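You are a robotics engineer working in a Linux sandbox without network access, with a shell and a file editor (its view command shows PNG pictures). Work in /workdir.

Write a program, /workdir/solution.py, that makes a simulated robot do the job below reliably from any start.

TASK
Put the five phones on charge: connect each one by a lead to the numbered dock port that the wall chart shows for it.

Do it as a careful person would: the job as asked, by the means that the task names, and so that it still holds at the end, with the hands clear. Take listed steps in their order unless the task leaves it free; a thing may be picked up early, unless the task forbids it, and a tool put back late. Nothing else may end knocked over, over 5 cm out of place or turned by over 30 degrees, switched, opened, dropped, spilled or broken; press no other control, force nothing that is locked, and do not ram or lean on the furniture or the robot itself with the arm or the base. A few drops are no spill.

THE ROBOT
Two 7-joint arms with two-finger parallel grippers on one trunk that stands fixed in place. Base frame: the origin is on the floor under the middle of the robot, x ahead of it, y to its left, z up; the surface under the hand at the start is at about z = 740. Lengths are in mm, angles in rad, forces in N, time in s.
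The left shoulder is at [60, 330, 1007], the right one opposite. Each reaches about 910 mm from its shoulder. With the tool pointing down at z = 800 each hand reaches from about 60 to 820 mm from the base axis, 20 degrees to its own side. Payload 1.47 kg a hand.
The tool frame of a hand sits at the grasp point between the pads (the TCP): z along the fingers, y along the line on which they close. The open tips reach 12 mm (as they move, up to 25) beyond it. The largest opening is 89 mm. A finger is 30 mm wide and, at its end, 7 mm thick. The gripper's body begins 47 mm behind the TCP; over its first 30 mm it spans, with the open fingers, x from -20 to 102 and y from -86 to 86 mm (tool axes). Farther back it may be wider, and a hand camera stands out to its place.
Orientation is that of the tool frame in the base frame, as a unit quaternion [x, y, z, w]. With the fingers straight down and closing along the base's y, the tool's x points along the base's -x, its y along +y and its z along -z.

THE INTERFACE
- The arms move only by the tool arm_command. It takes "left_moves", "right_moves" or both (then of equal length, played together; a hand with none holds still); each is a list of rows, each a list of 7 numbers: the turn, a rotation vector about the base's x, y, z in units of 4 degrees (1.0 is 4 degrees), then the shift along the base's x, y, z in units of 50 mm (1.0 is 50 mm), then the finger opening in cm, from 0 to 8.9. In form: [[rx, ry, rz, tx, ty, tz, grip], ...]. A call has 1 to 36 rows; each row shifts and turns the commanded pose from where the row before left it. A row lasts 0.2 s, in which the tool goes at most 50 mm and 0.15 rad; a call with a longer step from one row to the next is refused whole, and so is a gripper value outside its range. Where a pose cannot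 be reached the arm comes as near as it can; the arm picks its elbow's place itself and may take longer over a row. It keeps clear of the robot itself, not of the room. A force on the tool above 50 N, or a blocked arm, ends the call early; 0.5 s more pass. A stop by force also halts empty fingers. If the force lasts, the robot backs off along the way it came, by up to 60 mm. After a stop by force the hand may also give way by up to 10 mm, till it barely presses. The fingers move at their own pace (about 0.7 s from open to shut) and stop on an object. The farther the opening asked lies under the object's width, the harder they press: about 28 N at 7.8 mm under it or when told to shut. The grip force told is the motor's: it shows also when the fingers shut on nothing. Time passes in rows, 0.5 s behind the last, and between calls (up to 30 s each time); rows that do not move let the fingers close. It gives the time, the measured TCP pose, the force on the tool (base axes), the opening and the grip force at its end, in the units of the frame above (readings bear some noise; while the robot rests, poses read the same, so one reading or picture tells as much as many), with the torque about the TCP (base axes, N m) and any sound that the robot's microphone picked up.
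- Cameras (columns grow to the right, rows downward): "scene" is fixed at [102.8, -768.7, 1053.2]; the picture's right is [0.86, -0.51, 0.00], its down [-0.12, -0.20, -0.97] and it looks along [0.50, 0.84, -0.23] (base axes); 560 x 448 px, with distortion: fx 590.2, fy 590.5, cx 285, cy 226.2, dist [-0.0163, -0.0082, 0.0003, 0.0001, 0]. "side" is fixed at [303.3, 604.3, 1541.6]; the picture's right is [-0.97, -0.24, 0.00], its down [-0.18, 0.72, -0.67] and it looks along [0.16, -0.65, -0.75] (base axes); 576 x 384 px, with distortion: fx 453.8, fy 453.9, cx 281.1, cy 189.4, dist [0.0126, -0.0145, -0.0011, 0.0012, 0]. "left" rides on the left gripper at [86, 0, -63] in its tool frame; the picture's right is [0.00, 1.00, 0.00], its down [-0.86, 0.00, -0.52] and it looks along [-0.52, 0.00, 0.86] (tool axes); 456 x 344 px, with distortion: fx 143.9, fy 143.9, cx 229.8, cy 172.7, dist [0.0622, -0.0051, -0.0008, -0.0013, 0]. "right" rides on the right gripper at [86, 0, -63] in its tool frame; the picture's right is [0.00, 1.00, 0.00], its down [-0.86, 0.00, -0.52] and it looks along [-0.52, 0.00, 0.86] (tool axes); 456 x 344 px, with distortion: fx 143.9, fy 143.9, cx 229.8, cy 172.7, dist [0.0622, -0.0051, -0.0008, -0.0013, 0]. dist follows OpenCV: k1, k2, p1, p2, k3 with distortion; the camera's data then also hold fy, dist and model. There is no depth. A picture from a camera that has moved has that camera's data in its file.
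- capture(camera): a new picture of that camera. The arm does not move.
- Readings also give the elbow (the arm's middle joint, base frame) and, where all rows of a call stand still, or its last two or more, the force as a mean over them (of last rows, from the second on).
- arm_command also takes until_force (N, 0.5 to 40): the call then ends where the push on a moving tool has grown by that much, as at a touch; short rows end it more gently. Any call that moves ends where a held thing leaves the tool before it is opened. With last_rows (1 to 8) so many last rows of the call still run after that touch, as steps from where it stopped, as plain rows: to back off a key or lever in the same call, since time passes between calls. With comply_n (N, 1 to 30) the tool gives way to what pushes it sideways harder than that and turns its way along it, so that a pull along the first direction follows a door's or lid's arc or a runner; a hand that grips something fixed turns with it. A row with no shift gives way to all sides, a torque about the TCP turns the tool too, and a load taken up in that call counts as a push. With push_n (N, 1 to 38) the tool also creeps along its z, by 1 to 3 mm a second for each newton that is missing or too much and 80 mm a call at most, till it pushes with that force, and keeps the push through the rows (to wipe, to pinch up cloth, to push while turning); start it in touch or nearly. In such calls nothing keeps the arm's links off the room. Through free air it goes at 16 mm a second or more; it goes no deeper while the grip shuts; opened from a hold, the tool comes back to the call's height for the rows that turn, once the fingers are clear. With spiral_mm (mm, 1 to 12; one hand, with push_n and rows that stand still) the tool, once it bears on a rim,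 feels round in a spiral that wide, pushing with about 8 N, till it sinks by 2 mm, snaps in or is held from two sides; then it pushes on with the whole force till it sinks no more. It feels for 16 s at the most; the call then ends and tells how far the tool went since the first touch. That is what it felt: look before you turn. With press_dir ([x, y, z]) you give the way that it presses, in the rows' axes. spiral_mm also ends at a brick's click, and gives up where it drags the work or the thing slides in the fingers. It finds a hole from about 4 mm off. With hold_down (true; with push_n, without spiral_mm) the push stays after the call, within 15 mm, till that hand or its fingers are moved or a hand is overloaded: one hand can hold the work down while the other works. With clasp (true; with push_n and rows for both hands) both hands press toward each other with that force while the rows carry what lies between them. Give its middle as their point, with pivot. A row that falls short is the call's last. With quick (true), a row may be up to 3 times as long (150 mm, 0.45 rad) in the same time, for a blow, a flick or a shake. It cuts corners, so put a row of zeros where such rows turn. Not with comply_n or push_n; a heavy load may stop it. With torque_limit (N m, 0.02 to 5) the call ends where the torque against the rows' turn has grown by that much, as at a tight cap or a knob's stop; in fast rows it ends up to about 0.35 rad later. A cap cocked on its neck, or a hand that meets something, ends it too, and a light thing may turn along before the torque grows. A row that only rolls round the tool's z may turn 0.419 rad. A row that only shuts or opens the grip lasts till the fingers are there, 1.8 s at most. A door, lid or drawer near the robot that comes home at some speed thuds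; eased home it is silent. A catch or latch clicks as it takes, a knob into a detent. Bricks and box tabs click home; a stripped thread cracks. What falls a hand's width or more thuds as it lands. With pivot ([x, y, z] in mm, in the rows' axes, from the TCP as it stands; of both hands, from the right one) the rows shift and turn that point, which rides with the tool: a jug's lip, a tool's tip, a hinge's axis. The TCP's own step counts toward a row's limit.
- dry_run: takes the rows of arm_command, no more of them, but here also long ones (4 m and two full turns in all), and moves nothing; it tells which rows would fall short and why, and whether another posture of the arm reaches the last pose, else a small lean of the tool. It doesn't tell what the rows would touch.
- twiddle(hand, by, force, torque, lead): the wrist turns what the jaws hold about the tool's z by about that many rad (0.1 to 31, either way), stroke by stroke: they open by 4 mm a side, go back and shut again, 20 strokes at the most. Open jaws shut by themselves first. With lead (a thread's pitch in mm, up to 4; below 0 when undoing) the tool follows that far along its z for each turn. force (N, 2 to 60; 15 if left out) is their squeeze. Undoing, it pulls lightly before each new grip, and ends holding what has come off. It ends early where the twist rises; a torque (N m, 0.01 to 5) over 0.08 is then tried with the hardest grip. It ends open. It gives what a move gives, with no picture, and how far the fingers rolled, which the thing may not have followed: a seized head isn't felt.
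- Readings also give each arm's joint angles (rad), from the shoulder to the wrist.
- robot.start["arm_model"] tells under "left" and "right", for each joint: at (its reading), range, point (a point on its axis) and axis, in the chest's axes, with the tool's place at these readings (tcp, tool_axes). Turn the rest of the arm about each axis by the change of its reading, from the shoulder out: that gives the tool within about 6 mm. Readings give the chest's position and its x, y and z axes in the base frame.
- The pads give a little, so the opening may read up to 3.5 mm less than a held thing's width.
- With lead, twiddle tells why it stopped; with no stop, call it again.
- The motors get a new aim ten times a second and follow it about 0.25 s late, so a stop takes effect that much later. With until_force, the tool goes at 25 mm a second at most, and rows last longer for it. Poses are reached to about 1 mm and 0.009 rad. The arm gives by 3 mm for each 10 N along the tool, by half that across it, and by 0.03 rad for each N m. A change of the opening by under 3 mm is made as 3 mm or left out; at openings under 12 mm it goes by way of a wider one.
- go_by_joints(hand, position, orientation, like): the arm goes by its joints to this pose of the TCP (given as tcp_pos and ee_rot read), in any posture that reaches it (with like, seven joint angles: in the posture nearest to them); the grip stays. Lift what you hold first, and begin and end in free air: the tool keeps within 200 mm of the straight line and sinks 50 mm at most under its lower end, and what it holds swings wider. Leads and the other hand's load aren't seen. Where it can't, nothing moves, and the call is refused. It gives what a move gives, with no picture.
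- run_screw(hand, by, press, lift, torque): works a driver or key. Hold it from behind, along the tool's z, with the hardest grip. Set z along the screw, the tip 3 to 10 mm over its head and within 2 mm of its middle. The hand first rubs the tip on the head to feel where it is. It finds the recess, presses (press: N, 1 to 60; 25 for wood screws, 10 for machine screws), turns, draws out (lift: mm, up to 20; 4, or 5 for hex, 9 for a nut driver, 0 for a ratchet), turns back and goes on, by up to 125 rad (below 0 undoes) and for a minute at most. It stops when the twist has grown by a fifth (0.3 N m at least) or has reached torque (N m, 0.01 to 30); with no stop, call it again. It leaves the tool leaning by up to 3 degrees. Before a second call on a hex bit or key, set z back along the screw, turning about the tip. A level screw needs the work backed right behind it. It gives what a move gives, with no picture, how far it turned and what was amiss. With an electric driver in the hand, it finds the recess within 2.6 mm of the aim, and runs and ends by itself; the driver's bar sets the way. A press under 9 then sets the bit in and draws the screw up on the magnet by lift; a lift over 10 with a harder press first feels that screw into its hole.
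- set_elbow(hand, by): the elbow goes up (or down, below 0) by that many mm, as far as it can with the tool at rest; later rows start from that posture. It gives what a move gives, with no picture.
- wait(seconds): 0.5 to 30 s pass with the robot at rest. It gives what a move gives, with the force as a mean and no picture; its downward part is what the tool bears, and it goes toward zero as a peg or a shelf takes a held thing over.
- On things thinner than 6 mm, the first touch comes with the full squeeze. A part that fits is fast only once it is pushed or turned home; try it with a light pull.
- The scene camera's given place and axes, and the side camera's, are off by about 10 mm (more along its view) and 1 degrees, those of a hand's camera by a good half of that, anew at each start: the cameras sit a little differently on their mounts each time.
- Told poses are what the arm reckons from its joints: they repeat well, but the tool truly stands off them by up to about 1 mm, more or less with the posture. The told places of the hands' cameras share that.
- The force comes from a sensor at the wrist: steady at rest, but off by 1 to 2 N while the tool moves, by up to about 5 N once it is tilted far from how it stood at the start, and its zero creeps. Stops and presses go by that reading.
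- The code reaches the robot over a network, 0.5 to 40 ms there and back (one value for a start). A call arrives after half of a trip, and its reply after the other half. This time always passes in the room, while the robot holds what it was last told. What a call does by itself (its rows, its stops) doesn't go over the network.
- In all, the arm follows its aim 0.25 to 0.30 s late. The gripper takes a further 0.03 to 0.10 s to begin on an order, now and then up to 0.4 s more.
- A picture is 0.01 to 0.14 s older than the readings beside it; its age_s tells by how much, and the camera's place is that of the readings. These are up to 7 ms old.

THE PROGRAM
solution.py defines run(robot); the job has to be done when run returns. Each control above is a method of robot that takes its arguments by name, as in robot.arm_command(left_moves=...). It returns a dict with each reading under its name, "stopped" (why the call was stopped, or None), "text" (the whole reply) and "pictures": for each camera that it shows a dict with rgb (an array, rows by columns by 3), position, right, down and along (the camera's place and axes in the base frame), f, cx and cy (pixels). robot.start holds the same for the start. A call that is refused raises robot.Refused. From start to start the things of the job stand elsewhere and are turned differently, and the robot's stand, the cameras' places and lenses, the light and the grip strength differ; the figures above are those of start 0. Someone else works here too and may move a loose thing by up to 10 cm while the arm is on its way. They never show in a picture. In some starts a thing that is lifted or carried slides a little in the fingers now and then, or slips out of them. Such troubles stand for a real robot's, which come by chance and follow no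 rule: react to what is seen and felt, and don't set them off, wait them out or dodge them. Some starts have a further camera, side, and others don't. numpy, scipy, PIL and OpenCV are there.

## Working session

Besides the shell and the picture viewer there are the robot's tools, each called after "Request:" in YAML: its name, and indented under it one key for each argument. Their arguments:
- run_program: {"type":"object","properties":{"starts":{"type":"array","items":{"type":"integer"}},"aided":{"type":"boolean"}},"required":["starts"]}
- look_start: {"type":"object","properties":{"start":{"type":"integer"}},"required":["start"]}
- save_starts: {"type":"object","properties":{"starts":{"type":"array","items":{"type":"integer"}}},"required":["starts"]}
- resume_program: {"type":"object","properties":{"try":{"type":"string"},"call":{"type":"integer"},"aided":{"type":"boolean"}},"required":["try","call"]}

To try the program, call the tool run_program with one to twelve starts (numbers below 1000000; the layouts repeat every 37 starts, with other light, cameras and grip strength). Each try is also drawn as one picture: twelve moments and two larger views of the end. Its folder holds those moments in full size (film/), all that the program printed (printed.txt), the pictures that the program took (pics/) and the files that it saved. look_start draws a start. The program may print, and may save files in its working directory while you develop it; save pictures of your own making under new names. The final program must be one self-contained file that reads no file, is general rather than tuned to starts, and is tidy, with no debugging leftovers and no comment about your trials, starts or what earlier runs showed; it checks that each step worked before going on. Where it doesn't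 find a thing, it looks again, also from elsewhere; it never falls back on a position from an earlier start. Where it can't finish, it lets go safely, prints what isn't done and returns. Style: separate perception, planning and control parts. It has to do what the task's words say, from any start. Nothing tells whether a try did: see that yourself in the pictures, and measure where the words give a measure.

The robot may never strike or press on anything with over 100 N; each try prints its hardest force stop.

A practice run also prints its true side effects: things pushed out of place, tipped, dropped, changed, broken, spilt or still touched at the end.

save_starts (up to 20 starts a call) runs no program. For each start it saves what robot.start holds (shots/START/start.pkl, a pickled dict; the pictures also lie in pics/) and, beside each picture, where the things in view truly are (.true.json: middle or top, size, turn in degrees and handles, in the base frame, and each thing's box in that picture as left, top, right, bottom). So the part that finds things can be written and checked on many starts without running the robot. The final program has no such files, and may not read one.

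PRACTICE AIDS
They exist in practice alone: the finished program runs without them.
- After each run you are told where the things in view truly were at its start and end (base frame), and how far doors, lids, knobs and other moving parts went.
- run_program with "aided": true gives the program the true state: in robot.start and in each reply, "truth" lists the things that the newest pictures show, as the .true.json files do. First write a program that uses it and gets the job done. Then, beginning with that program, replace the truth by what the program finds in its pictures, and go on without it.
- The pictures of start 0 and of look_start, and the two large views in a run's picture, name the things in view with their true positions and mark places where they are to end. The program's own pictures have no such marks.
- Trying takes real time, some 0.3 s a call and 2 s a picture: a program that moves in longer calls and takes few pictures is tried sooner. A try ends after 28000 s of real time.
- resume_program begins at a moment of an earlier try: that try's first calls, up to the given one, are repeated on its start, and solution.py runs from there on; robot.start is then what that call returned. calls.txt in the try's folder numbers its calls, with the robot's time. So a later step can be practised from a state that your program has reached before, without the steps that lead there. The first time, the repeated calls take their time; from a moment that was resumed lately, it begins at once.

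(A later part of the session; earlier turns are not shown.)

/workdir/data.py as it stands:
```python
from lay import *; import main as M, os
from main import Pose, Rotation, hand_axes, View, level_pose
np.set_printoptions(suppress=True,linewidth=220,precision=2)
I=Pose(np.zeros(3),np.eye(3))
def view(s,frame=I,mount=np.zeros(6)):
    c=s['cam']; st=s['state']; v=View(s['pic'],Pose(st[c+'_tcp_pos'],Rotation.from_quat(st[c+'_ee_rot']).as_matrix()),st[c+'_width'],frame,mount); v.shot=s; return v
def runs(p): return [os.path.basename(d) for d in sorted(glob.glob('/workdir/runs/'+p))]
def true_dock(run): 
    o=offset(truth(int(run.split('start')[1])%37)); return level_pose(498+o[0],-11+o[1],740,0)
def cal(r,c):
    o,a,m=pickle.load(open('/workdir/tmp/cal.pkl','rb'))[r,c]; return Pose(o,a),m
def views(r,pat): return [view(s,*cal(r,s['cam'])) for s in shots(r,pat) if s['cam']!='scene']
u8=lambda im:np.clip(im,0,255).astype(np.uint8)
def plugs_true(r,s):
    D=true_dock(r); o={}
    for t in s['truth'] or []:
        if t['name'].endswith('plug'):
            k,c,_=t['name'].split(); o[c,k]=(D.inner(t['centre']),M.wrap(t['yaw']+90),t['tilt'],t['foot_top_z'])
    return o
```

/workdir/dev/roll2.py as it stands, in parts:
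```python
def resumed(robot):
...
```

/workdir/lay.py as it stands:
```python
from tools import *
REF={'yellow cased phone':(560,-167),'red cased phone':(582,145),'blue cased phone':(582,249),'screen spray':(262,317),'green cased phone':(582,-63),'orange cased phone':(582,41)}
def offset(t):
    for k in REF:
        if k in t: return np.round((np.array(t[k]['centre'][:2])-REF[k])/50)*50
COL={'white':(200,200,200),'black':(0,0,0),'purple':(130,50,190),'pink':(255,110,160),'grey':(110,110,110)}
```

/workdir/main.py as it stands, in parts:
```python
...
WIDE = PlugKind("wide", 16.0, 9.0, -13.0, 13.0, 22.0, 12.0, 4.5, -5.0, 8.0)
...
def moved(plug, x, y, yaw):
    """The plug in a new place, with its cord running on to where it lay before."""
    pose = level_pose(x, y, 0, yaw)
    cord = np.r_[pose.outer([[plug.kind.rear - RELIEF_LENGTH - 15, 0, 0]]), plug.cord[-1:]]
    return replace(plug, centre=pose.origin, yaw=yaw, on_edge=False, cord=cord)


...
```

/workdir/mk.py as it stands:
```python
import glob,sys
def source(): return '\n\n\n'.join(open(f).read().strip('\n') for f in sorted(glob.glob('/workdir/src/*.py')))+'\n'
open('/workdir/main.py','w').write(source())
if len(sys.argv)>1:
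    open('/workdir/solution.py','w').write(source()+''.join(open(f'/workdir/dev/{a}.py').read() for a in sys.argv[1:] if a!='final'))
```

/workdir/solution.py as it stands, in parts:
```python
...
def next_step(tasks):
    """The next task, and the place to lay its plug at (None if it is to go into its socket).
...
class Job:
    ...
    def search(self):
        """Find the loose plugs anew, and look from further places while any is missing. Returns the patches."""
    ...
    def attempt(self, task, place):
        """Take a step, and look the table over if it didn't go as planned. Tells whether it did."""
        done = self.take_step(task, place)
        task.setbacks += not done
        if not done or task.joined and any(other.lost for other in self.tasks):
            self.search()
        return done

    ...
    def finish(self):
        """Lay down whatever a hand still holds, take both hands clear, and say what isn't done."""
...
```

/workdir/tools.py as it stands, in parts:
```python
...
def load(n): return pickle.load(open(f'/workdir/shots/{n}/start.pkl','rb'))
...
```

View /workdir/tmp/a.png

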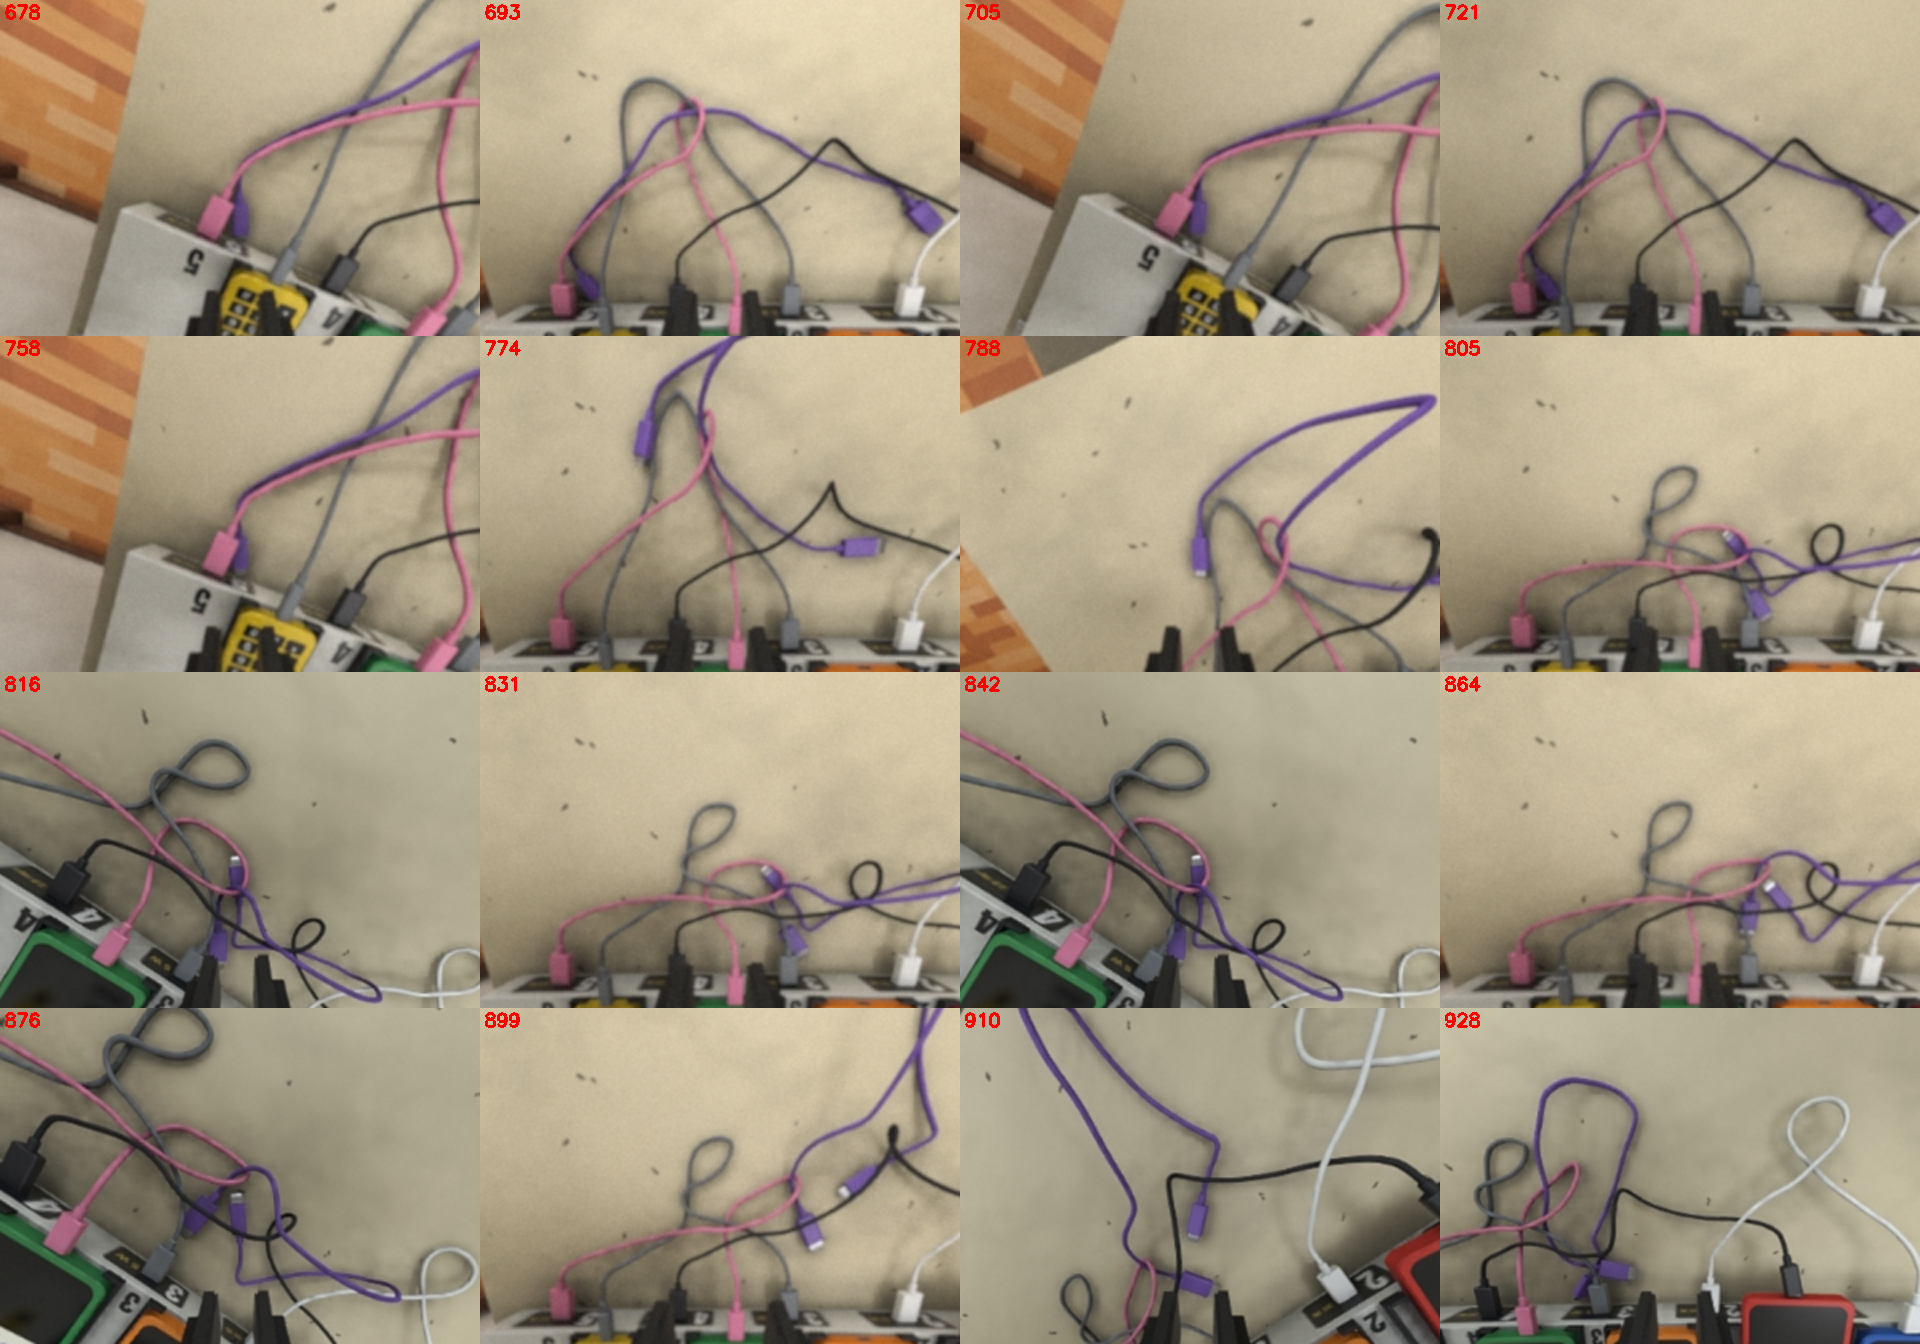

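```bash
cd /workdir && cat dev/dbg.py dev/wrap.py; cat src/30_view.py; python - <<'E'
import glob,re
pics=sorted([int(re.findall(r'(\d+)_\w+\.json',f)[0]) for f in glob.glob('runs/038_start309/pics/*.json')])
pics=[p for p in pics if p>0]
caps=[l.split() for l in open('runs/038_start309/calls.txt') if 'capture' in l]
print(len(pics),len(caps))
for p,c in zip(pics,caps):
    if 340<p<480: print(p,c)
E
```

```text
np.set_printoptions(suppress=True, linewidth=200, precision=1)
import sys as _s
def _true(arm, task):
    t = arm.robot.truth.get(f'{task.kind.name} {task.lead.name} plug')
    return t and (arm.frame.inner(t['centre']), float(wrap(t['yaw'] + 90)), t['tilt'], t['foot_top_z'])
def _hook(owner, name, before=None, after=None):
    f = owner[name] if isinstance(owner, dict) else getattr(owner, name)
    def g(*a, **k):
        fr = _s._getframe(1)
        if before: before(fr, *a, **k)
        r = f(*a, **k)
        if after: after(fr, r, *a, **k)
        return r
    owner.__setitem__(name, g) if isinstance(owner, dict) else setattr(owner, name, g)
_G = globals(); _n = lambda t: t.lead.name[:2] + t.kind.name[0].upper(); _total = [0]; ABORT = 14
def _state(fr, job, task, place):
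    arm = job.arms.left; out = []
    for t in job.tasks:
        tr = _true(arm, t); n = _n(t)
        if t.joined: continue
        if t.plug is None: out.append(f'{n} ?{tr and tr[0]}'); continue
        bad = tr and (np.linalg.norm(tr[0][:2] - t.plug.centre[:2]) > 5 or abs(wrap(tr[1] - t.plug.yaw)) > 12)
        out.append(f'{n} {t.plug.centre[0]:.0f},{t.plug.centre[1]:.0f},{t.plug.yaw:.0f}' + ''.join('<' + l.name[:2] for l in t.under) + (f' WRONG{tr[:2]}' if bad else ''))
    print('STATE', ' | '.join(out))
    if _total[0] >= ABORT: raise GiveUp('dev abort')
    print('TASK', task, place and place.centre)
_hook(Job, 'attempt', _state, lambda fr, r, *a: _total.__setitem__(0, _total[0] + (not r)))
def _inspected(fr, patch, job, t):
    tr = _true(job.arms.left, t); p = t.plug
    print('INSPECT', patch is not None, p.centre[:2], round(p.yaw), 'EDGE' * p.on_edge, round(p.fit, 2), 'err', *((p.pose.inner(tr[0])[:2], round(wrap(tr[1] - p.yaw)), tr[3]) if tr else ()))
_hook(Job, 'inspect', None, _inspected)
def _gripped(fr, rest, job, arm, hold, flip=0.0):
    L = fr.f_locals
    head = ('RELAY', 'to', L['place'].centre, '' if hold.on_plug else f'CORD {hold.pose.origin}', 'FLIP' * int(flip > 0)) if fr.f_code.co_name == 'relay' else ('GRIP', L.get('task'))
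    print(*head, 'rest', round(rest, 1), 'width', arm.width, 'crowding', round(hold.crowding), 'run', hold.pose.inner(hold.entry.pose.origin)[:2])
_hook(Job, 'grip', None, _gripped)
def _pre(fr, arm, mouth, kind):
    L = fr.f_locals
    if (L['dy'], L['dz']) == (0, 0):
        tr = _true(arm, L['task'])
def _pushed(fr, r, arm, mouth, kind):
    L = fr.f_locals
    if r != 'rim' or (L['dy'], L['dz']) == Job.AIMS[-1]: print('SEATED' if r == 'home' else 'PUSH ' + r, L['task'], (L['dy'], L['dz']), arm.pose.origin - L['mouth'].origin)
_hook(_G, 'push_home', None, _pushed)
_hook(Job, 'press_in', None, lambda fr, r, job, task, seen: print('PRESS', task, r, seen and (round(task.seated_place[0] - seen.centre[0], 1), seen.yaw)))
_hook(_G, 'measure_joint', None, lambda fr, p, view, lead, kind, at: print('JOINT', lead.name, kind.name, *((at[:2] - p.centre[:2], p.yaw, round(p.fit, 2)) if p else ('unseen',))))
_hook(_G, 'search_dock', None, lambda fr, r, *a: print('dock', r[0].origin, round(r[1], 2)))
_hook(_G, 'calibrate', None, lambda fr, r, *a: print('cal', r[0].origin, r[1], round(r[2], 2)))
_hook(_G, 'match_chart', None, lambda fr, r, bays, c: print('chart', r, [(round(b.hue), round(b.socket_width, 1)) for b in bays]))
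_hook(Job, 'study_tangle', None, lambda fr, r, *a: print('TANGLE', *[f"{c.upper.name[:2]}/{c.lower.name[:2]}:{c.depth[c.upper, WIDE]:.0f},{c.depth[c.lower, WIDE]:.0f}" + '?' * int(c.sure < 0.8) for c in r]))
_hook(Job, 'unhook', lambda fr, job, swaps: print('TANGLE comb', *[_n(u) + '/' + _n(l) for u, l in swaps]))
_hook(Job, 'swap', None, lambda fr, r, *a: print('SWAPPED' if r else 'SWAP FAILED'))


# ---- development recorder
import sys as _sys, pickle as _pickle, traceback as _tb, time as _time
class _Rec:
    def __init__(s, robot):
        s.r = robot; s.start = robot.start; s.Refused = robot.Refused; s.n = 0; s.calls = 0; s.last = robot.start; s.tag = ''; s.truth = {}
        for t in robot.start.get('truth') or []: s.truth[t['name']] = t
    def __getattr__(s, name):
        f = getattr(s.r, name)
        def call(**k):
            try: r = f(**k)
            except s.Refused as e:
                print('   REFUSED', name, str(e)[:300]); raise
            s.calls += 1
            for t in r.get('truth') or []: s.truth[t['name']] = t
            if name == 'capture':
                s.n += 1; c = k['camera']
                tag = s.tag or _sys._getframe(2).f_code.co_name
                _pickle.dump(dict(pic=r['pictures'][c], truth=r.get('truth'), state={a: b for a, b in s.last.items() if a not in ('pictures', 'text', 'truth')}, cam=c, tag=tag), open(f'shot_{s.n:03d}_{c}_{tag}.pkl', 'wb'))
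                print(f'   #{s.calls} shot {s.n} {c} {tag}')
            elif name == 'dry_run': print('   dry', r['text'][:200])
            else:
                s.last = r; h = k.get('hand') or ('left' if 'left_moves' in k else 'right')
                R = Rotation.from_quat(r[h + '_ee_rot']).as_matrix() @ np.diag([-1., 1, -1])
                ex = [l for l in r['text'].split('\n') if l and not l.startswith(('left_', 'right_', 'chest', 'time_s', 'right joints', 'left joints', 'stops so far'))]
                ex = ['TOUCH' if 'changed by as much' in l else l for l in ex]
                print(f"   #{s.calls} {name[:3]} {h[0]} t{r['time_s']:.0f}", r[h + '_tcp_pos'], Rotation.from_matrix(R).as_euler('ZYX', degrees=True).round(1).tolist(), 'F', r.get(h + '_mean force', r[h + '_contact_force']), 'w', r[h + '_width'], 'q', np.round(r[h + '_joint angles'], 1).tolist() if name != 'arm_command' else round(r[h + '_joint angles'][6], 1), ' | '.join(ex)[:160])
            return r
        return call
_run = globals().get('run')
def run(robot):
    _sys.stdout = open('log.txt', 'w', buffering=1); t0 = _time.time()
    try: (globals().get('dev_run') or _run)(_Rec(robot))
    except Exception: _tb.print_exc(file=_sys.stdout)
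    print('REAL', round(_time.time() - t0), 'cpu', round(_time.process_time()))

# ======================================================================================
# Perception: cameras
# ======================================================================================

CAMERA_IN_HAND = np.array([86.3, 0.0, -62.9])


def plane_grid(origin, across, down, size, step):
    """Points of a plane, rows by columns by 3, starting at its origin."""
    columns, rows = (np.arange(round(length / step)) * step for length in size)
    return (np.asarray(origin, float) + columns[None, :, None] * np.asarray(across, float)
            + rows[:, None, None] * np.asarray(down, float))


class View:
    """A picture of a hand's camera, with the means to look up points of the room in it."""

    def __init__(self, picture, hand_in_base, opening, frame, mount):
        self.rgb = picture["rgb"].astype(np.float32)
        self.grey = self.rgb.mean(axis=2)
        self.focal = np.array([picture["f"], picture.get("fy", picture["f"])])
        self.centre = np.array([picture["cx"], picture["cy"]])
        self.distortion = np.array(picture.get("dist", np.zeros(5)), float)
        self.hand_in_base, self.opening = hand_in_base, opening
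        told = np.array([picture["right"], picture["down"], picture["along"]]).T
        self.told_axes = hand_in_base.axes.T @ Rotation.from_matrix(told).as_matrix()
        self.place(frame, mount)

    def place(self, frame, mount):
        """Work in this frame, with this error of the mount (shift and turn in the hand's axes)."""
        tweak = Rotation.from_rotvec(np.radians(mount[3:])).as_matrix()
        self.hand = frame.inverse() @ self.hand_in_base
        self.camera = self.hand @ Pose(CAMERA_IN_HAND + mount[:3], tweak @ self.told_axes)
        return self

    def project(self, points):
        ray = self.camera.inner(points)
        depth = np.maximum(ray[..., 2], 1e-3)
        x, y = ray[..., 0] / depth, ray[..., 1] / depth
        k1, k2, p1, p2, k3 = self.distortion
        r2 = np.minimum(x * x + y * y, 6.0)
        gain = 1 + r2 * (k1 + r2 * (k2 + r2 * k3))
        bent = np.stack([x * gain + 2 * p1 * x * y + p2 * (r2 + 2 * x * x),
                         y * gain + 2 * p2 * x * y + p1 * (r2 + 2 * y * y)], axis=-1)
        return bent * self.focal + self.centre

    def sample(self, points, image=None):
        """The picture (or an image of its size) at a grid of points."""
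        pixels = self.project(points).clip(-10, 5000).astype(np.float32)
        return cv2.remap(self.rgb if image is None else image, pixels[..., 0], pixels[..., 1],
                         cv2.INTER_LINEAR, borderMode=cv2.BORDER_REPLICATE)

    def shows(self, points):
        """Which points lie in the picture and aren't hidden by the gripper."""
        pixels = self.project(points)
        inside = ((pixels > 2) & (pixels < np.array(self.grey.shape[::-1]) - 3)).all(axis=-1)
        eye = self.hand.inner(self.camera.origin)
        ray = self.hand.inner(points) - eye
        reach = (FINGER_WIDTH / 2 - eye[0]) / np.minimum(ray[..., 0], -1e-6)
        y, z = eye[1] + reach * ray[..., 1], eye[2] + reach * ray[..., 2]
        outline = np.interp(FINGER_LENGTH - z + 2, *FINGER_PROFILE, right=400) + 4
        return inside & ~((z < FINGER_LENGTH + 2) & (np.abs(y) < self.opening / 2 + outline))


def find_edges(view, points, normals, along, reach):
    """Where the picture turns from dark to light near each point, on the way along its normal."""
    pixels = view.project(points)
    tangent = view.project(points + 0.5 * along) - pixels
    across = tangent[:, ::-1] * [-1, 1] / np.linalg.norm(tangent, axis=1)[:, None]
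    across *= np.sign(((view.project(points + 0.5 * normals) - pixels) * across).sum(axis=1))[:, None]
    steps = np.arange(-reach - 2, reach + 2.01, 0.25)
    line = pixels[:, None] + steps[None, :, None] * across[:, None]
    profile = ndimage.map_coordinates(view.grey, [line[..., 1], line[..., 0]], order=3, mode="nearest")
    slope = 4 * ndimage.gaussian_filter1d(profile, 2.0, axis=1, order=1)
    best = slope[:, 8:-8].argmax(axis=1) + 8
    before, peak, after = (slope[np.arange(len(best)), best + k] for k in (-1, 0, 1))
    offset = steps[best] + 0.125 * (before - after) / np.minimum(before - 2 * peak + after, -1e-6)
    good = (peak > 0.08 * np.median(view.grey)) & (best > 8) & (best < len(steps) - 9)
    return pixels + offset[:, None] * across, across, good

197 197
345 ['302', '508.4', 's', 'capture']
347 ['304', '510.3', 's', 'capture']
349 ['306', '513.1', 's', 'capture']
374 ['329', '552.9', 's', 'capture']
393 ['347', '584.3', 's', 'capture']
413 ['366', '622.3', 's', 'capture']
435 ['387', '663.4', 's', 'capture']
460 ['411', '716.2', 's', 'capture']
462 ['413', '717.9', 's', 'capture']
465 ['415', '719.9', 's', 'capture']
470 ['420', '727.9', 's', 'capture']
472 ['422', '729.7', 's', 'capture']
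477 ['427', '740.0', 's', 'capture']
```

```bash
cd /workdir && python - <<'E'
import cv2
im=cv2.imread('runs/038_start309/pics/435_right.png')
cv2.imwrite('tmp/b.png',cv2.resize(im[60:230,150:320],None,fx=6,fy=6,interpolation=cv2.INTER_CUBIC))
E
cat ok.py sm.py | head -80; ls
```

```text
# final-state check from the last truth that the run's pictures held
import sys,glob,re
for d in sorted(glob.glob('/workdir/runs/'+sys.argv[1])):
    t=open(d+'/log.txt').read()
    print(d.split('/')[-1], int(d.split('start')[1])%37, 'NOTDONE' if 'Not done' in t or 'Trace' in t else '', {k:len(re.findall(k,t)) for k in ('thud','pop','passed its limit','out of reach','left the tool','REFUSED','PRESS','PUSH ','SWAP FAILED') if re.search(k,t)})
import sys,glob,re
V='-v' in sys.argv
for d in sorted(glob.glob('/workdir/runs/'+sys.argv[1])):
    print('==',d.split('/')[-1]); recs=['']; 
    for l in open(d+'/log.txt'):
        l=l.rstrip()
        if l.startswith('   #'):
            m=re.match(r'\s+#(\d+) shot (\d+) \w+ (\w+)',l)
            if m and m[3]=='inspect': recs[-1]+=f' #{m[2]}'
            if m and m[3]=='survey' and not re.search(r'S\d+$',recs[-1]): recs[-1]+=f' S{m[2]}'
            if re.search('pop|passed its limit|out of reach|left the tool|thud|block|leant|the force on',l) and not l.startswith('   #2 '): recs[-1]+=' !!'+l.split()[0]+' '+re.sub(r'.* q (\[.*?\]|\S+) ','',l)[:40]
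            continue
        if l.startswith(('dock','cal','chart','HELD','JOINT')) and not V: continue
        if l.startswith('STATE') and '-s' not in sys.argv:
            w=[x for x in l[6:].split(' | ') if '?' in x]
            if w: recs[-1]+=' MISSING '+' '.join(w)
            continue
        l=re.sub(r"(\w\w)\w+ lead's (\w)\w+ plug into (phone . from the left|port .)",lambda m:m[1]+m[2].upper() if l.startswith(('TASK','Not','PRESS')) else '',l)
        l=re.sub(r'\s+',' ',l).replace('[ ','[').replace(' ]',']').replace('. ',' ').replace('.]',']').replace('[740.0, 749.0]','').replace('[740.0, 748.0]','').replace('INSPECT True','I').replace('crowding','c').replace('width','w').replace('None','')
        l=re.sub(r'run \[-?0 -?0\]','',l).replace(' c 0 ',' '); l=re.sub(r'(\S) 0\]( |$)',r'\1]\2',l) if 'RELAY' in l or 'TASK' in l else l
        l=re.sub(r'err \[(\S+) (\S+)\] (\S+)',lambda m:m[0] if max(abs(float(m[1])),abs(float(m[2])))>2.6 or abs(float(m[3]))>4 else '',l)
        l=re.sub(r'(\[| )(-?\d+)\.\d( -?\d+)(\.\d)?\]',r'\1\2\3]',l) if l.startswith(('I ','TASK','RELAY')) else l
        if l.startswith(('TASK','TANGLE','STATE','REAL','Stop','Trace')): recs.append(l.replace('TASK ',''))
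        else: recs[-1]+=' '+l
    out=''
    for r in recs:
        r=re.sub(r'\s+',' ',r).strip()
        plain=re.fullmatch(r'(\w\w\w) (\[[^\]]*\] )?#(\d+) I \[[^\]]*\] (-?\d+) [\d.]+ (RELAY to (\[[^\]]*\])|GRIP) rest -?[01]\.\d w [\d.]+( c \d)?( SEATED \(0, 0\) \[[^\]]*\])?( S\d+)?',r)
        if plain and '-a' not in sys.argv and (plain[6] or plain[8]): out+=' '+(plain[1].lower()+(plain[6] if not re.match(r'\[-72 ',plain[6]) else '') if plain[6] else plain[1])+'#'+plain[3]+(plain[9] or '')
        else:
            if out: print(out)
            out=''; print(r)
    if out: print(out)
__pycache__
cam.py
data.py
dev
e1.py
ed.py
explib.py
fit1.py
lay.py
main.py
mk.py
ok.py
pics
pr.sh
runs
rv.py
sh.py
shots
sm.py
solution.py
src
src_028
src_029
src_037
src_038
src_orderW
src_phones_first
src_pre_comb
src_pre_hook
src_pre_stack
start0
t_cal.py
t_chart.py
t_close.py
t_comb.py
t_crop.py
t_cross.py
t_depth.py
t_depth2.py
t_ev.py
t_hold.py
t_joint.py
t_lay.py
t_pitch.py
t_pl.py
t_plan.py
t_plug.py
t_post.py
t_push.py
t_reg.py
t_seq.py
t_sheet.py
t_sheet2.py
t_skew.py
t_tk.py
t_top.py
t_trace.py
t_under.py
tmp
tools.py
```

View /workdir/tmp/b.png

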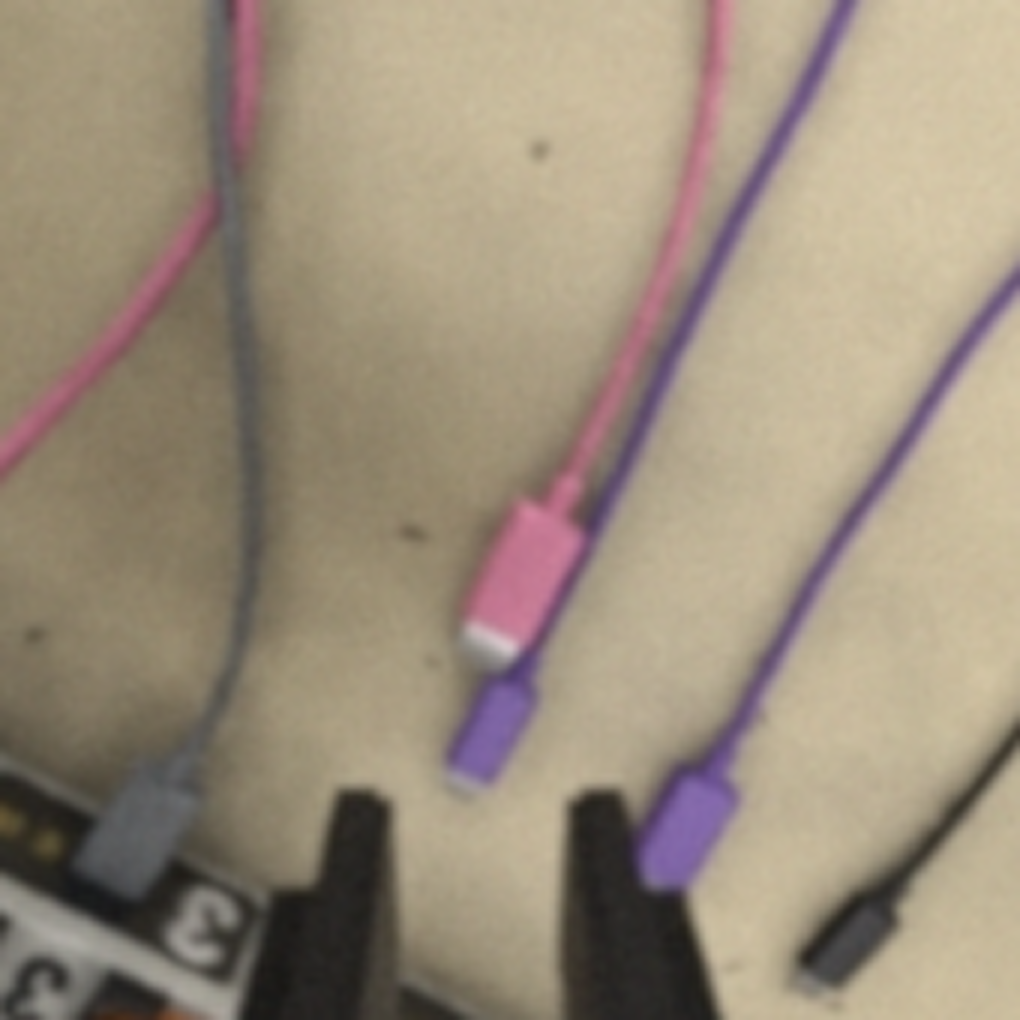

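```bash
cd /workdir && cp solution.py tmp/solution_038.py && cat > dev/one.py <<'E'

def dev_run(robot):
    job = resumed(robot)
    for _ in range(STEPS):
        task, place = next_step(job.tasks)
        if task is None: break
        job.attempt(task, place)
    job.search()
    job.finish()
STEPS = 1
E
python mk.py dbg roll one wrap && sed -n 384,411p runs/038_start309/calls.txt | tr '\n' ';'
```

```text
384 658.5 s arm_command;385 661.3 s arm_command;386 663.4 s arm_command;387 663.4 s capture;388 666.3 s arm_command;389 669.6 s arm_command;390 671.4 s arm_command;391 672.2 s arm_command;392 673.1 s arm_command;393 674.7 s arm_command;394 682.5 s arm_command;395 690.2 s arm_command;396 691.2 s arm_command;397 692.8 s arm_command;398 694.3 s arm_command;399 695.9 s arm_command;400 697.5 s arm_command;401 699.0 s arm_command;402 701.0 s arm_command;403 702.8 s arm_command;404 703.9 s arm_command;405 704.9 s arm_command;406 707.8 s arm_command;407 709.0 s arm_command;408 711.5 s go_by_joints;409 714.8 s go_by_joints;410 716.1 s arm_command;411 716.2 s capture;
```

Request:
resume_program:
  try: "038_start309"
  call: 385
  aided: true

```text
start 309: the program ran to its end; ended at 812 s after 106 calls; force stops 0; side effects: none; picture: runs/039_start309/film.png
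truly, at the start (base frame, mm): white charging lead middle [429.0, 227.0, 742.0]; wide white plug middle [539.0, 267.0, 744.0], turned -83.0 degrees; slim white plug middle [546.0, 214.0, 744.0], turned -83.0 degrees; black charging lead middle [414.0, 106.0, 742.0]; wide black plug middle [529.0, 85.0, 744.0], turned -114.0 degrees; slim black plug middle [508.0, 36.0, 744.0], turned -114.0 degrees; purple charging lead middle [413.0, -73.0, 742.0]; wide purple plug middle [517.0, -18.0, 744.0], turned -76.0 degrees; slim purple plug middle [531.0, -71.0, 744.0], turned -76.0 degrees; pink charging lead middle [387.0, -165.0, 743.0]; wide pink plug middle [499.0, -124.0, 744.0], turned -82.0 degrees; slim pink plug middle [502.0, -177.0, 744.0], turned -86.0 degrees; grey charging lead middle [371.0, -235.0, 743.0]; wide grey plug middle [487.0, -230.0, 744.0], turned -96.0 degrees; round grey plug middle [484.0, -284.0, 744.0], turned -101.0 degrees; yellow cased phone middle [660.0, -217.0, 789.0], turned -90.0 degrees
truly, at the end (base frame, mm): white charging lead middle [429.0, 227.0, 742.0]; wide white plug middle [539.0, 267.0, 744.0], turned -83.0 degrees; slim white plug middle [546.0, 214.0, 744.0], turned -83.0 degrees; black charging lead middle [391.0, 98.0, 742.0]; wide black plug middle [474.0, 148.0, 744.0], turned -90.0 degrees; slim black plug middle [526.0, 95.0, 744.0], turned -88.0 degrees; purple charging lead middle [409.0, -8.0, 742.0]; wide purple plug middle [525.0, 42.0, 744.0], turned -79.0 degrees; slim purple plug middle [519.0, -47.0, 744.0], turned -85.0 degrees; pink charging lead middle [440.0, -97.0, 752.0]; wide pink plug middle [491.0, -60.0, 744.0], turned -104.0 degrees; slim pink plug middle [588.0, -113.0, 789.0], turned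 -90.0 degrees; grey charging lead middle [478.0, -150.0, 759.0]; wide grey plug middle [584.0, -61.0, 760.0], turned -90.0 degrees; round grey plug middle [591.0, -217.0, 789.0], turned -90.0 degrees; dust brush middle [362.0, 380.0, 784.0], turned -90.0 degrees
```

```bash
cd /workdir && grep -n -A60 '^STATE' runs/039_start309/log.txt | cut -c1-220 | head -70; ls runs/039_start309 | tail -20; cat t_hold.py; cat rv.py | head -60
```

```text
89:STATE whS -52,275,8 | whW -60,329,8 | blS -73,157,2 | blW -125,210,0 | puS -70,52,8 | puW -74,103,12 | piW -101,38,8
90-TASK pink lead's wide plug into port 5 None
91-   #74 arm l t750 [557.8, 153.4, 940.1] [-0.0, 14.9, -0.2] F [0.6, 0.1, 0.1] w 24.0 q -2.5 
92-   #75 go_ l t753 [329.7, 500.0, 1019.4] [30.0, -0.1, -0.1] F [0.1, -0.1, 0.4] w 24.0 q [-2.3, 1.2, 2.3, 2.3, -0.8, 1.8, -2.3] 
93-   #76 go_ r t756 [542.2, -17.1, 939.1] [7.7, 12.0, 0.0] F [-0.4, 0.3, 0.5] w 24.0 q [-0.1, 0.8, 1.0, 1.3, -0.5, 1.5, -2.4] 
94-   #77 arm r t758 [541.0, -17.3, 844.3] [7.7, 12.0, 0.1] F [-0.2, 0.2, 0.4] w 24.0 q -2.4 
95-   #78 shot 27 right inspect
96-INSPECT True [-101.8   37.9] 9  0.88 err [1.3 0.4] -1 [740.0, 749.0]
97-   #79 arm r t760 [541.3, -17.3, 939.2] [7.7, 12.0, 0.1] F [-0.4, -0.6, 0.4] w 24.0 q -2.4 
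98-   #80 go_ r t764 [329.9, -500.4, 1019.9] [-30.1, 0.1, -0.0] F [-0.2, 0.2, 0.4] w 24.0 q [-2.3, 1.2, 2.3, 2.3, -0.8, 1.8, -2.3] 
99-   #81 go_ l t767 [496.4, -23.2, 939.0] [8.8, 0.1, -0.1] F [0.1, -0.1, 0.0] w 24.0 q [-0.1, 0.5, 1.0, 1.7, -0.5, 1.2, -2.0] 
100-   #82 arm l t768 [496.3, -23.2, 838.6] [8.8, 0.1, -0.1] F [0.2, 0.3, 0.6] w 24.0 q -1.9 
101-   #83 arm l t771 [496.6, -23.2, 770.7] [8.8, 0.1, -0.1] F [0.3, 0.0, 0.3] w 24.0 q -1.9 
102-   #84 arm l t773 [497.3, -22.8, 765.2] [8.9, 0.1, 0.0] F [0.1, 0.7, 0.9] w 21.1 q -1.9 TOUCH
103-   #85 arm l t774 [497.3, -23.0, 765.2] [8.8, 0.1, -0.1] F [0.1, 0.6, 0.7] w 21.1 q -1.9 
104-   #86 arm l t775 [491.0, -25.2, 766.6] [8.8, 0.0, -0.2] F [0.5, 0.2, 0.5] w 21.1 q -1.8 
105-   #87 arm l t781 [490.5, -24.7, 765.6] [8.8, 0.0, -0.2] F [0.34, 0.16, 0.32] w 17.3 q -1.8 
106-RELAY to [-115.    4.    0.]   rest 0.0 width 17.3 crowding 40 run [6. 0.]
107-   #88 arm l t783 [477.5, -58.3, 782.3] [-0.0, -0.2, 0.1] F [0.4, -0.1, 0.3] w 17.3 q -1.9 
108-   #89 arm l t784 [477.2, -58.1, 769.9] [-0.0, -0.2, 0.1] F [0.4, 0.4, 0.1] w 17.3 q -1.9 
109-   #90 arm l t786 [477.3, -58.2, 765.4] [-0.0, -0.2, 0.1] F [0.2, 0.2, 1.1] w 17.3 q -1.9 TOUCH
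110-   #91 arm l t788 [477.3, -58.2, 765.4] [-0.0, -0.2, 0.1] F [0.21, 0.2, 0.52] w 23.3 q -1.9 
111-   #92 arm l t789 [476.9, -57.6, 774.4] [-0.0, -0.2, 0.1] F [0.0, 0.2, 0.3] w 23.3 q -1.9 
112-   #93 arm l t792 [474.6, -57.8, 844.4] [-0.0, -0.3, 0.1] F [0.1, 0.1, 0.3] w 31.2 q -2.0 
113-   #94 arm l t794 [557.8, 13.9, 874.9] [-0.0, 14.9, -0.4] F [0.6, -0.1, 0.2] w 31.2 q -2.3 
114-   #95 shot 28 left survey
115-   #96 arm l t796 [557.3, 154.0, 875.1] [-0.0, 14.9, -0.4] F [0.9, -0.4, 0.1] w 31.2 q -2.5 
116-   #97 shot 29 left survey
117-   #98 arm l t797 [557.9, 153.6, 939.9] [-0.0, 15.1, -0.4] F [0.3, 0.1, 0.3] w 31.2 q -2.5 
118-   #99 go_ l t800 [329.8, 500.3, 1019.6] [30.2, 0.0, 0.0] F [0.3, 0.2, 0.2] w 31.2 q [-2.3, 1.2, 2.3, 2.3, -0.8, 1.8, -2.3] 
119-   #100 go_ r t803 [557.4, -126.9, 939.5] [0.0, 14.9, 0.2] F [-0.2, 0.0, 0.8] w 24.0 q [-0.4, 0.7, 1.0, 1.5, -0.4, 1.5, -2.5] 
120-   #101 arm r t804 [556.6, -126.8, 873.7] [-0.1, 15.1, 0.2] F [-0.4, -0.1, 0.6] w 24.0 q -2.5 
121-   #102 shot 30 right survey
122-   #103 arm r t806 [556.7, -267.6, 874.3] [-0.2, 15.2, -0.0] F [-0.5, -0.3, 0.3] w 24.0 q -2.7 
123-   #104 shot 31 right survey
124-   #105 arm r t809 [556.5, -267.1, 939.8] [-0.2, 15.1, -0.0] F [-0.3, 0.0, 0.4] w 24.0 q -2.7 
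125-   #106 go_ r t812 [329.3, -500.0, 1020.0] [-29.8, -0.1, 0.1] F [0.0, -0.2, 0.5] w 24.0 q [-2.3, 1.2, 2.3, 2.3, -0.8, 1.8, -2.4] 
126-Not done: white lead's slim plug into phone 1 from the left.
127-Not done: white lead's wide plug into port 2.
128-Not done: black lead's slim plug into phone 2 from the left.
129-Not done: black lead's wide plug into port 4.
130-Not done: purple lead's slim plug into phone 3 from the left.
131-Not done: purple lead's wide plug into port 1.
132-Not seen to be home: pink lead's slim plug into phone 4 from the left.
133-Not done: pink lead's wide plug into port 5.
134-Not seen to be home: grey lead's round plug into phone 5 from the left.
135-Not seen to be home: grey lead's wide plug into port 3.
136-REAL 138 cpu 10
shot_013_right_calibrate_arm.pkl
shot_014_right_calibrate_arm.pkl
shot_015_right_survey.pkl
shot_016_right_survey.pkl
shot_017_left_survey.pkl
shot_018_left_survey.pkl
shot_019_left_survey.pkl
shot_020_left_survey.pkl
shot_021_right_survey.pkl
shot_022_right_survey.pkl
shot_023_right_survey.pkl
shot_024_right_survey.pkl
shot_025_left_survey.pkl
shot_026_left_survey.pkl
shot_027_right_inspect.pkl
shot_028_left_survey.pkl
shot_029_left_survey.pkl
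shot_030_right_survey.pkl
shot_031_right_survey.pkl
solution.py
from rv import *
import time
r=runs(sys.argv[1])[-1]; need(r); L={l.name:l for l in M.LEADS}; ims=[]
for v in views(r,'*inspect')[int(sys.argv[2]):int(sys.argv[3])]:
    c=v.hand.outer([60,0,0]); T=plugs_true(r,v.shot); k=min(T,key=lambda k:np.linalg.norm(T[k][0][:2]-c[:2])); lead=L[k[0]]
    t=time.time(); P=M.TablePatch(v,c[:2]-130,c[:2]+130,.5); kind=M.WIDE if k[1]=='wide' else lead.phone_plug
    f=M.locate_ends([P],lead,[M.WIDE,lead.phone_plug],())
    im=u8(P.colour*128); im[~P.known]//=2
    if kind in f:
        p=M.measure_plug(P,f[kind]); task=M.Task(lead,kind,np.zeros(3),'',p)
        h,cr=M.choose_hold(P,task,[task]); cord=M.trace_cord(P,p); fp=M.free_place(P,task,M.replace(p,yaw=0.,centre=p.centre+[0,40,0])); 
        print(k,p.centre,T[k][0],round(p.fit,2),h.on_plug,round(cr),len(cord),round(time.time()-t,2))
        im[P.clutter(p,cord)]=(im[P.clutter(p,cord)]*.6+[100,0,0])
        cv2.polylines(im,[np.int32(P.cell(cord))],False,(0,255,0),1)
        for hh,col in((h,(0,255,255)),(M.plug_hold(fp),(255,255,0))):
            g=hh.footprint(); cv2.polylines(im,[np.int32(P.cell(np.array([g[0,0],g[0,-1],g[-1,-1],g[-1,0]])))],True,col,1)
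    ims.append(cv2.resize(im[::-1,::-1],None,fx=.6,fy=.6,interpolation=cv2.INTER_AREA)[60:])
save('a',grid(ims,4))
from data import *
import re,sys
def calib(r):
    out={}
    for c in('left','right'):
        V=[view(s) for s in shots(r,f'*{c}_calibrate_arm')][-6:]
        F,m,e=M.calibrate(V[:-1],V[-1],true_dock(r)); out[r,c]=(F.origin,F.axes,m)
    p=pickle.load(open('/workdir/tmp/cal.pkl','rb')); p.update(out); pickle.dump(p,open('/workdir/tmp/cal.pkl','wb'))
def need(r):
    if (r,'left') not in pickle.load(open('/workdir/tmp/cal.pkl','rb')): calib(r)
def top(V,step=1.6):
    g=M.plane_grid([50,340,20],[0,-1,0],[-1,0,0],(640,290),step)
    Y=np.array([v.camera.origin[1] for v in V]); k=np.abs(g[...,1][...,None]-Y).argmin(-1)
    im=np.zeros(g.shape)
    for i,v in enumerate(V): im[k==i]=v.sample(g)[k==i]
    return u8(im)
if __name__=='__main__':
    r=runs(sys.argv[1])[-1]; need(r); V=views(r,'*survey'); a,b=int(sys.argv[2]),int(sys.argv[3])
    save('a',grid([top(V[4*i:4*i+4]) for i in range(a,min(b,len(V)//4))],3))
```

```bash
cd /workdir && python - <<'E'
import glob,re,collections,numpy as np
W=collections.defaultdict(list)
for f in sorted(glob.glob('runs/0[23][0-9]_*/log.txt')):
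    if f<'runs/022': continue
    task=None
    for l in open(f):
        if l.startswith('TASK'): task=l.split()[3]
        m=re.match(r'(GRIP|RELAY).* rest (\S+) width (\S+) crowding (\d+) run \[\s*(\S+)',l)
        if m and 'CORD' not in l and float(m[2])<1.8:
            W[task,m[1]].append((float(m[3]),int(m[4]),f.split('/')[1]))
for k,v in sorted(W.items()):
    w=np.array([a for a,b,c in v if b<15])
    print(k,len(w),np.percentile(w,[0,1,5,25,50,75,95,99,100]).round(1))
    nom={'wide':16,'slim':12,'round':9}[k[0]]
    print('   high',[(a,b,c) for a,b,c in v if a>np.median(w)+.5])
E
```

```text
Traceback (most recent call last):
  File "<stdin>", line 11, in <module>
TypeError: '<' not supported between instances of 'NoneType' and 'str'
```

```bash
cd /workdir && cat data.py; cat ed.py; ls runs | sed 's/_.*//' | uniq -c | tr '\n' ' '; du -sh runs; df -h /workdir | tail -1
```

```text
from lay import *; import main as M, os
from main import Pose, Rotation, hand_axes, View, level_pose
np.set_printoptions(suppress=True,linewidth=220,precision=2)
I=Pose(np.zeros(3),np.eye(3))
def view(s,frame=I,mount=np.zeros(6)):
    c=s['cam']; st=s['state']; v=View(s['pic'],Pose(st[c+'_tcp_pos'],Rotation.from_quat(st[c+'_ee_rot']).as_matrix()),st[c+'_width'],frame,mount); v.shot=s; return v
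def runs(p): return [os.path.basename(d) for d in sorted(glob.glob('/workdir/runs/'+p))]
def true_dock(run): 
    o=offset(truth(int(run.split('start')[1])%37)); return level_pose(498+o[0],-11+o[1],740,0)
def cal(r,c):
    o,a,m=pickle.load(open('/workdir/tmp/cal.pkl','rb'))[r,c]; return Pose(o,a),m
def views(r,pat): return [view(s,*cal(r,s['cam'])) for s in shots(r,pat) if s['cam']!='scene']
u8=lambda im:np.clip(im,0,255).astype(np.uint8)
def plugs_true(r,s):
    D=true_dock(r); o={}
    for t in s['truth'] or []:
        if t['name'].endswith('plug'):
            k,c,_=t['name'].split(); o[c,k]=(D.inner(t['centre']),M.wrap(t['yaw']+90),t['tilt'],t['foot_top_z'])
    return o
def sub(f,*pairs):
    f='/workdir/src/'+f if '/' not in f else f
    s=open(f).read()
    for a,b in zip(pairs[::2],pairs[1::2]):
        assert s.count(a)==1,(f,a,s.count(a))
        s=s.replace(a,b)
    open(f,'w').write(s)
def between(f,a,b,new):
    f='/workdir/src/'+f
    s=open(f).read(); i=s.index(a); j=s.index(b,i) if b else len(s)
    open(f,'w').write(s[:i]+new+s[j:])
      1 003       1 004       1 005       1 006       1 007       1 008       2 009       1 010       6 011       4 012       4 013       4 014       6 015       4 016       4 017       1 018      10 019       4 020       6 021       4 022       4 023      12 024      12 025       2 026      12 027      12 028      12 029      12 030       1 031       1 032       1 033       1 034       1 035       1 036      12 037      12 038       1 039 9.1G	runs
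/dev/vda        252G   11G   71G  14% /
```

```bash
cd /workdir && python - <<'E'
import glob,re,collections,numpy as np
W=collections.defaultdict(list)
for f in sorted(glob.glob('runs/02[4-9]_*/log.txt')):
    task='?'
    for l in open(f):
        if l.startswith('TASK'): task=l.split()[3]
        m=re.match(r'(GRIP|RELAY).* rest (\S+) width (\S+) crowding (\d+) run \[\s*(\S+)',l)
        if m and 'CORD' not in l and float(m[2])<1.8:
            W[task,m[1]].append((float(m[3]),int(m[4]),f.split('/')[1][1:].replace('_start',':')))
for k,v in sorted(W.items()):
    w=np.array([a for a,b,c in v if b<15])
    print(k,len(w),np.percentile(w,[0,1,5,25,50,75,95,99,100]).round(1))
    print('   high',[(a,b,c) for a,b,c in v if a>np.median(w)+.5])
E
```

```text
('round', 'GRIP') 62 [8.6 8.6 8.7 8.7 8.8 9.2 9.2 9.3 9.4]
   high [(9.4, 0, '24:112')]
('round', 'RELAY') 64 [8.6 8.6 8.7 8.7 8.9 9.2 9.3 9.3 9.3]
   high []
('slim', 'GRIP') 243 [12.2 12.2 12.2 12.3 12.4 12.5 12.6 12.9 12.9]
   high []
('slim', 'RELAY') 362 [12.2 12.2 12.2 12.3 12.4 12.5 12.6 12.9 13. ]
   high [(13.6, 17, '24:124'), (13.0, 0, '24:125'), (13.0, 0, '24:125'), (13.0, 0, '29:242')]
('wide', 'GRIP') 306 [ 2.4 15.8 15.8 15.9 16.  16.1 16.1 16.1 16.1]
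   high []
('wide', 'RELAY') 509 [ 2.4  6.9 15.8 15.9 16.  16.1 16.1 16.1 16.5]
   high []
```

```bash
cd /workdir && python - <<'E'
import json,numpy as np
d=json.load(open('runs/038_start309/pics/435_right.json'))
print(d['position'],d['right'])
d=json.load(open('runs/039_start309/pics/'+sorted(f for f in __import__('os').listdir('runs/039_start309/pics') if f.endswith('right.json'))[-3]))
print(d['position'],d['right'])
E
grep -n '^dock\|^cal' runs/039_start309/log.txt; cat src/20_geometry.py | sed -n 1,70p
```

```text
[468.6, -56.9, 922.8] [-0.5569, 0.8306, 0.0066]
[471.3, -27.8, 923.2] [-0.1333, 0.991, 0.0013]
7:dock [589.2 -61.    0. ] 0.58
10:dock [593.3 -65.    0. ] 0.69
23:dock [6.1 3.9 0. ] 0.63
24:dock [3.3 8.9 0. ] 0.0
25:dock [5.1 6.9 0. ] 0.0
26:dock [5. 8. 0.] 0.29
27:dock [ 1.4 11.   0. ] -0.01
28:cal [597.6 -61.5 739.5] [-1.2  3.2 -4.6  0.1 -0.6  0.8] 0.17
45:dock [ 6. -3.  0.] 0.62
46:dock [ 3. -4.  0.] 0.0
47:dock [-5.9 -4.2  0. ] 0.0
48:dock [  0.6 -17.    0. ] 0.39
49:dock [0.1 4.  0. ] -0.02
50:cal [597.5 -62.2 739.2] [-2.1  0.5  0.7 -0.1 -0.   0.1] 0.18

# ======================================================================================
# Geometry
# ======================================================================================

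UP = np.array([0.0, 0.0, 1.0])


def turn(axis, degrees):
    return Rotation.from_euler(axis, degrees, degrees=True).as_matrix()


def heading(yaw):
    return np.array([np.cos(np.radians(yaw)), np.sin(np.radians(yaw)), 0.0])


def wrap(degrees):
    return (degrees + 180.0) % 360.0 - 180.0


def hand_axes(yaw=0.0, tilt=0.0, roll=0.0):
    """Tool axes: fingers down and the camera behind them, then tilted ahead, rolled and yawed."""
    return turn("z", yaw) @ turn("x", roll) @ turn("y", -tilt) @ np.diag([-1.0, 1.0, -1.0])


@dataclass
class Pose:
    """A frame, given by its origin and its axes (columns) in an outer frame."""
    origin: np.ndarray
    axes: np.ndarray

    def __post_init__(self):
        self.origin = np.array(self.origin, float)

    def outer(self, points):
        return np.asarray(points, float) @ self.axes.T + self.origin

    def inner(self, points):
        return (np.asarray(points, float) - self.origin) @ self.axes

    def __matmul__(self, other):
        return Pose(self.outer(other.origin), self.axes @ other.axes)

    def inverse(self):
        return Pose(self.inner(np.zeros(3)), self.axes.T)

    def shifted(self, by):
        return Pose(self.origin + by, self.axes)

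    def at_height(self, z):
        return Pose([*self.origin[:2], z], self.axes)


def level_pose(x, y, z, yaw):
    return Pose([x, y, z], turn("z", yaw))


class Kinematics:
    """One arm's model: finds a posture, elbow out and clear of the joint limits, for a pose."""

    EASY_POSTURE = np.array([-0.5, 0.7, 1.0, 2.2, -0.8, 0.9, -2.0])
    STIFFNESS = np.array([0.0, 0.5, 1.0, 0.0, 0.0, 0.0, 0.0])
    LIMIT_MARGIN = 0.55

    def __init__(self, start, side):
        model = start["arm_model"][side]
        self.chest = Pose(start["chest position"], np.array(start["chest axes"]).T)
        self.at = np.array(model["at"])
        self.axis = np.array(model["axis"]) / np.linalg.norm(model["axis"], axis=1)[:, None]
        self.point = np.array(model["point"])
```

```bash
cd /workdir && cat > dev/one.py <<'E'

def dev_run(robot):
    job = resumed(robot)
    t = next(t for t in job.tasks if t.lead.name == 'pink' and t.kind is WIDE)
    t.plug = moved(t.plug, -107.7, 19.4, 34.0); t.shifts = 1
    for _ in range(STEPS):
        task, place = next_step(job.tasks)
        if task is None: break
        job.attempt(task, place)
    job.search()
    job.finish()
STEPS = 1
E
python mk.py dbg roll one wrap
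```

```text
(no output)
```

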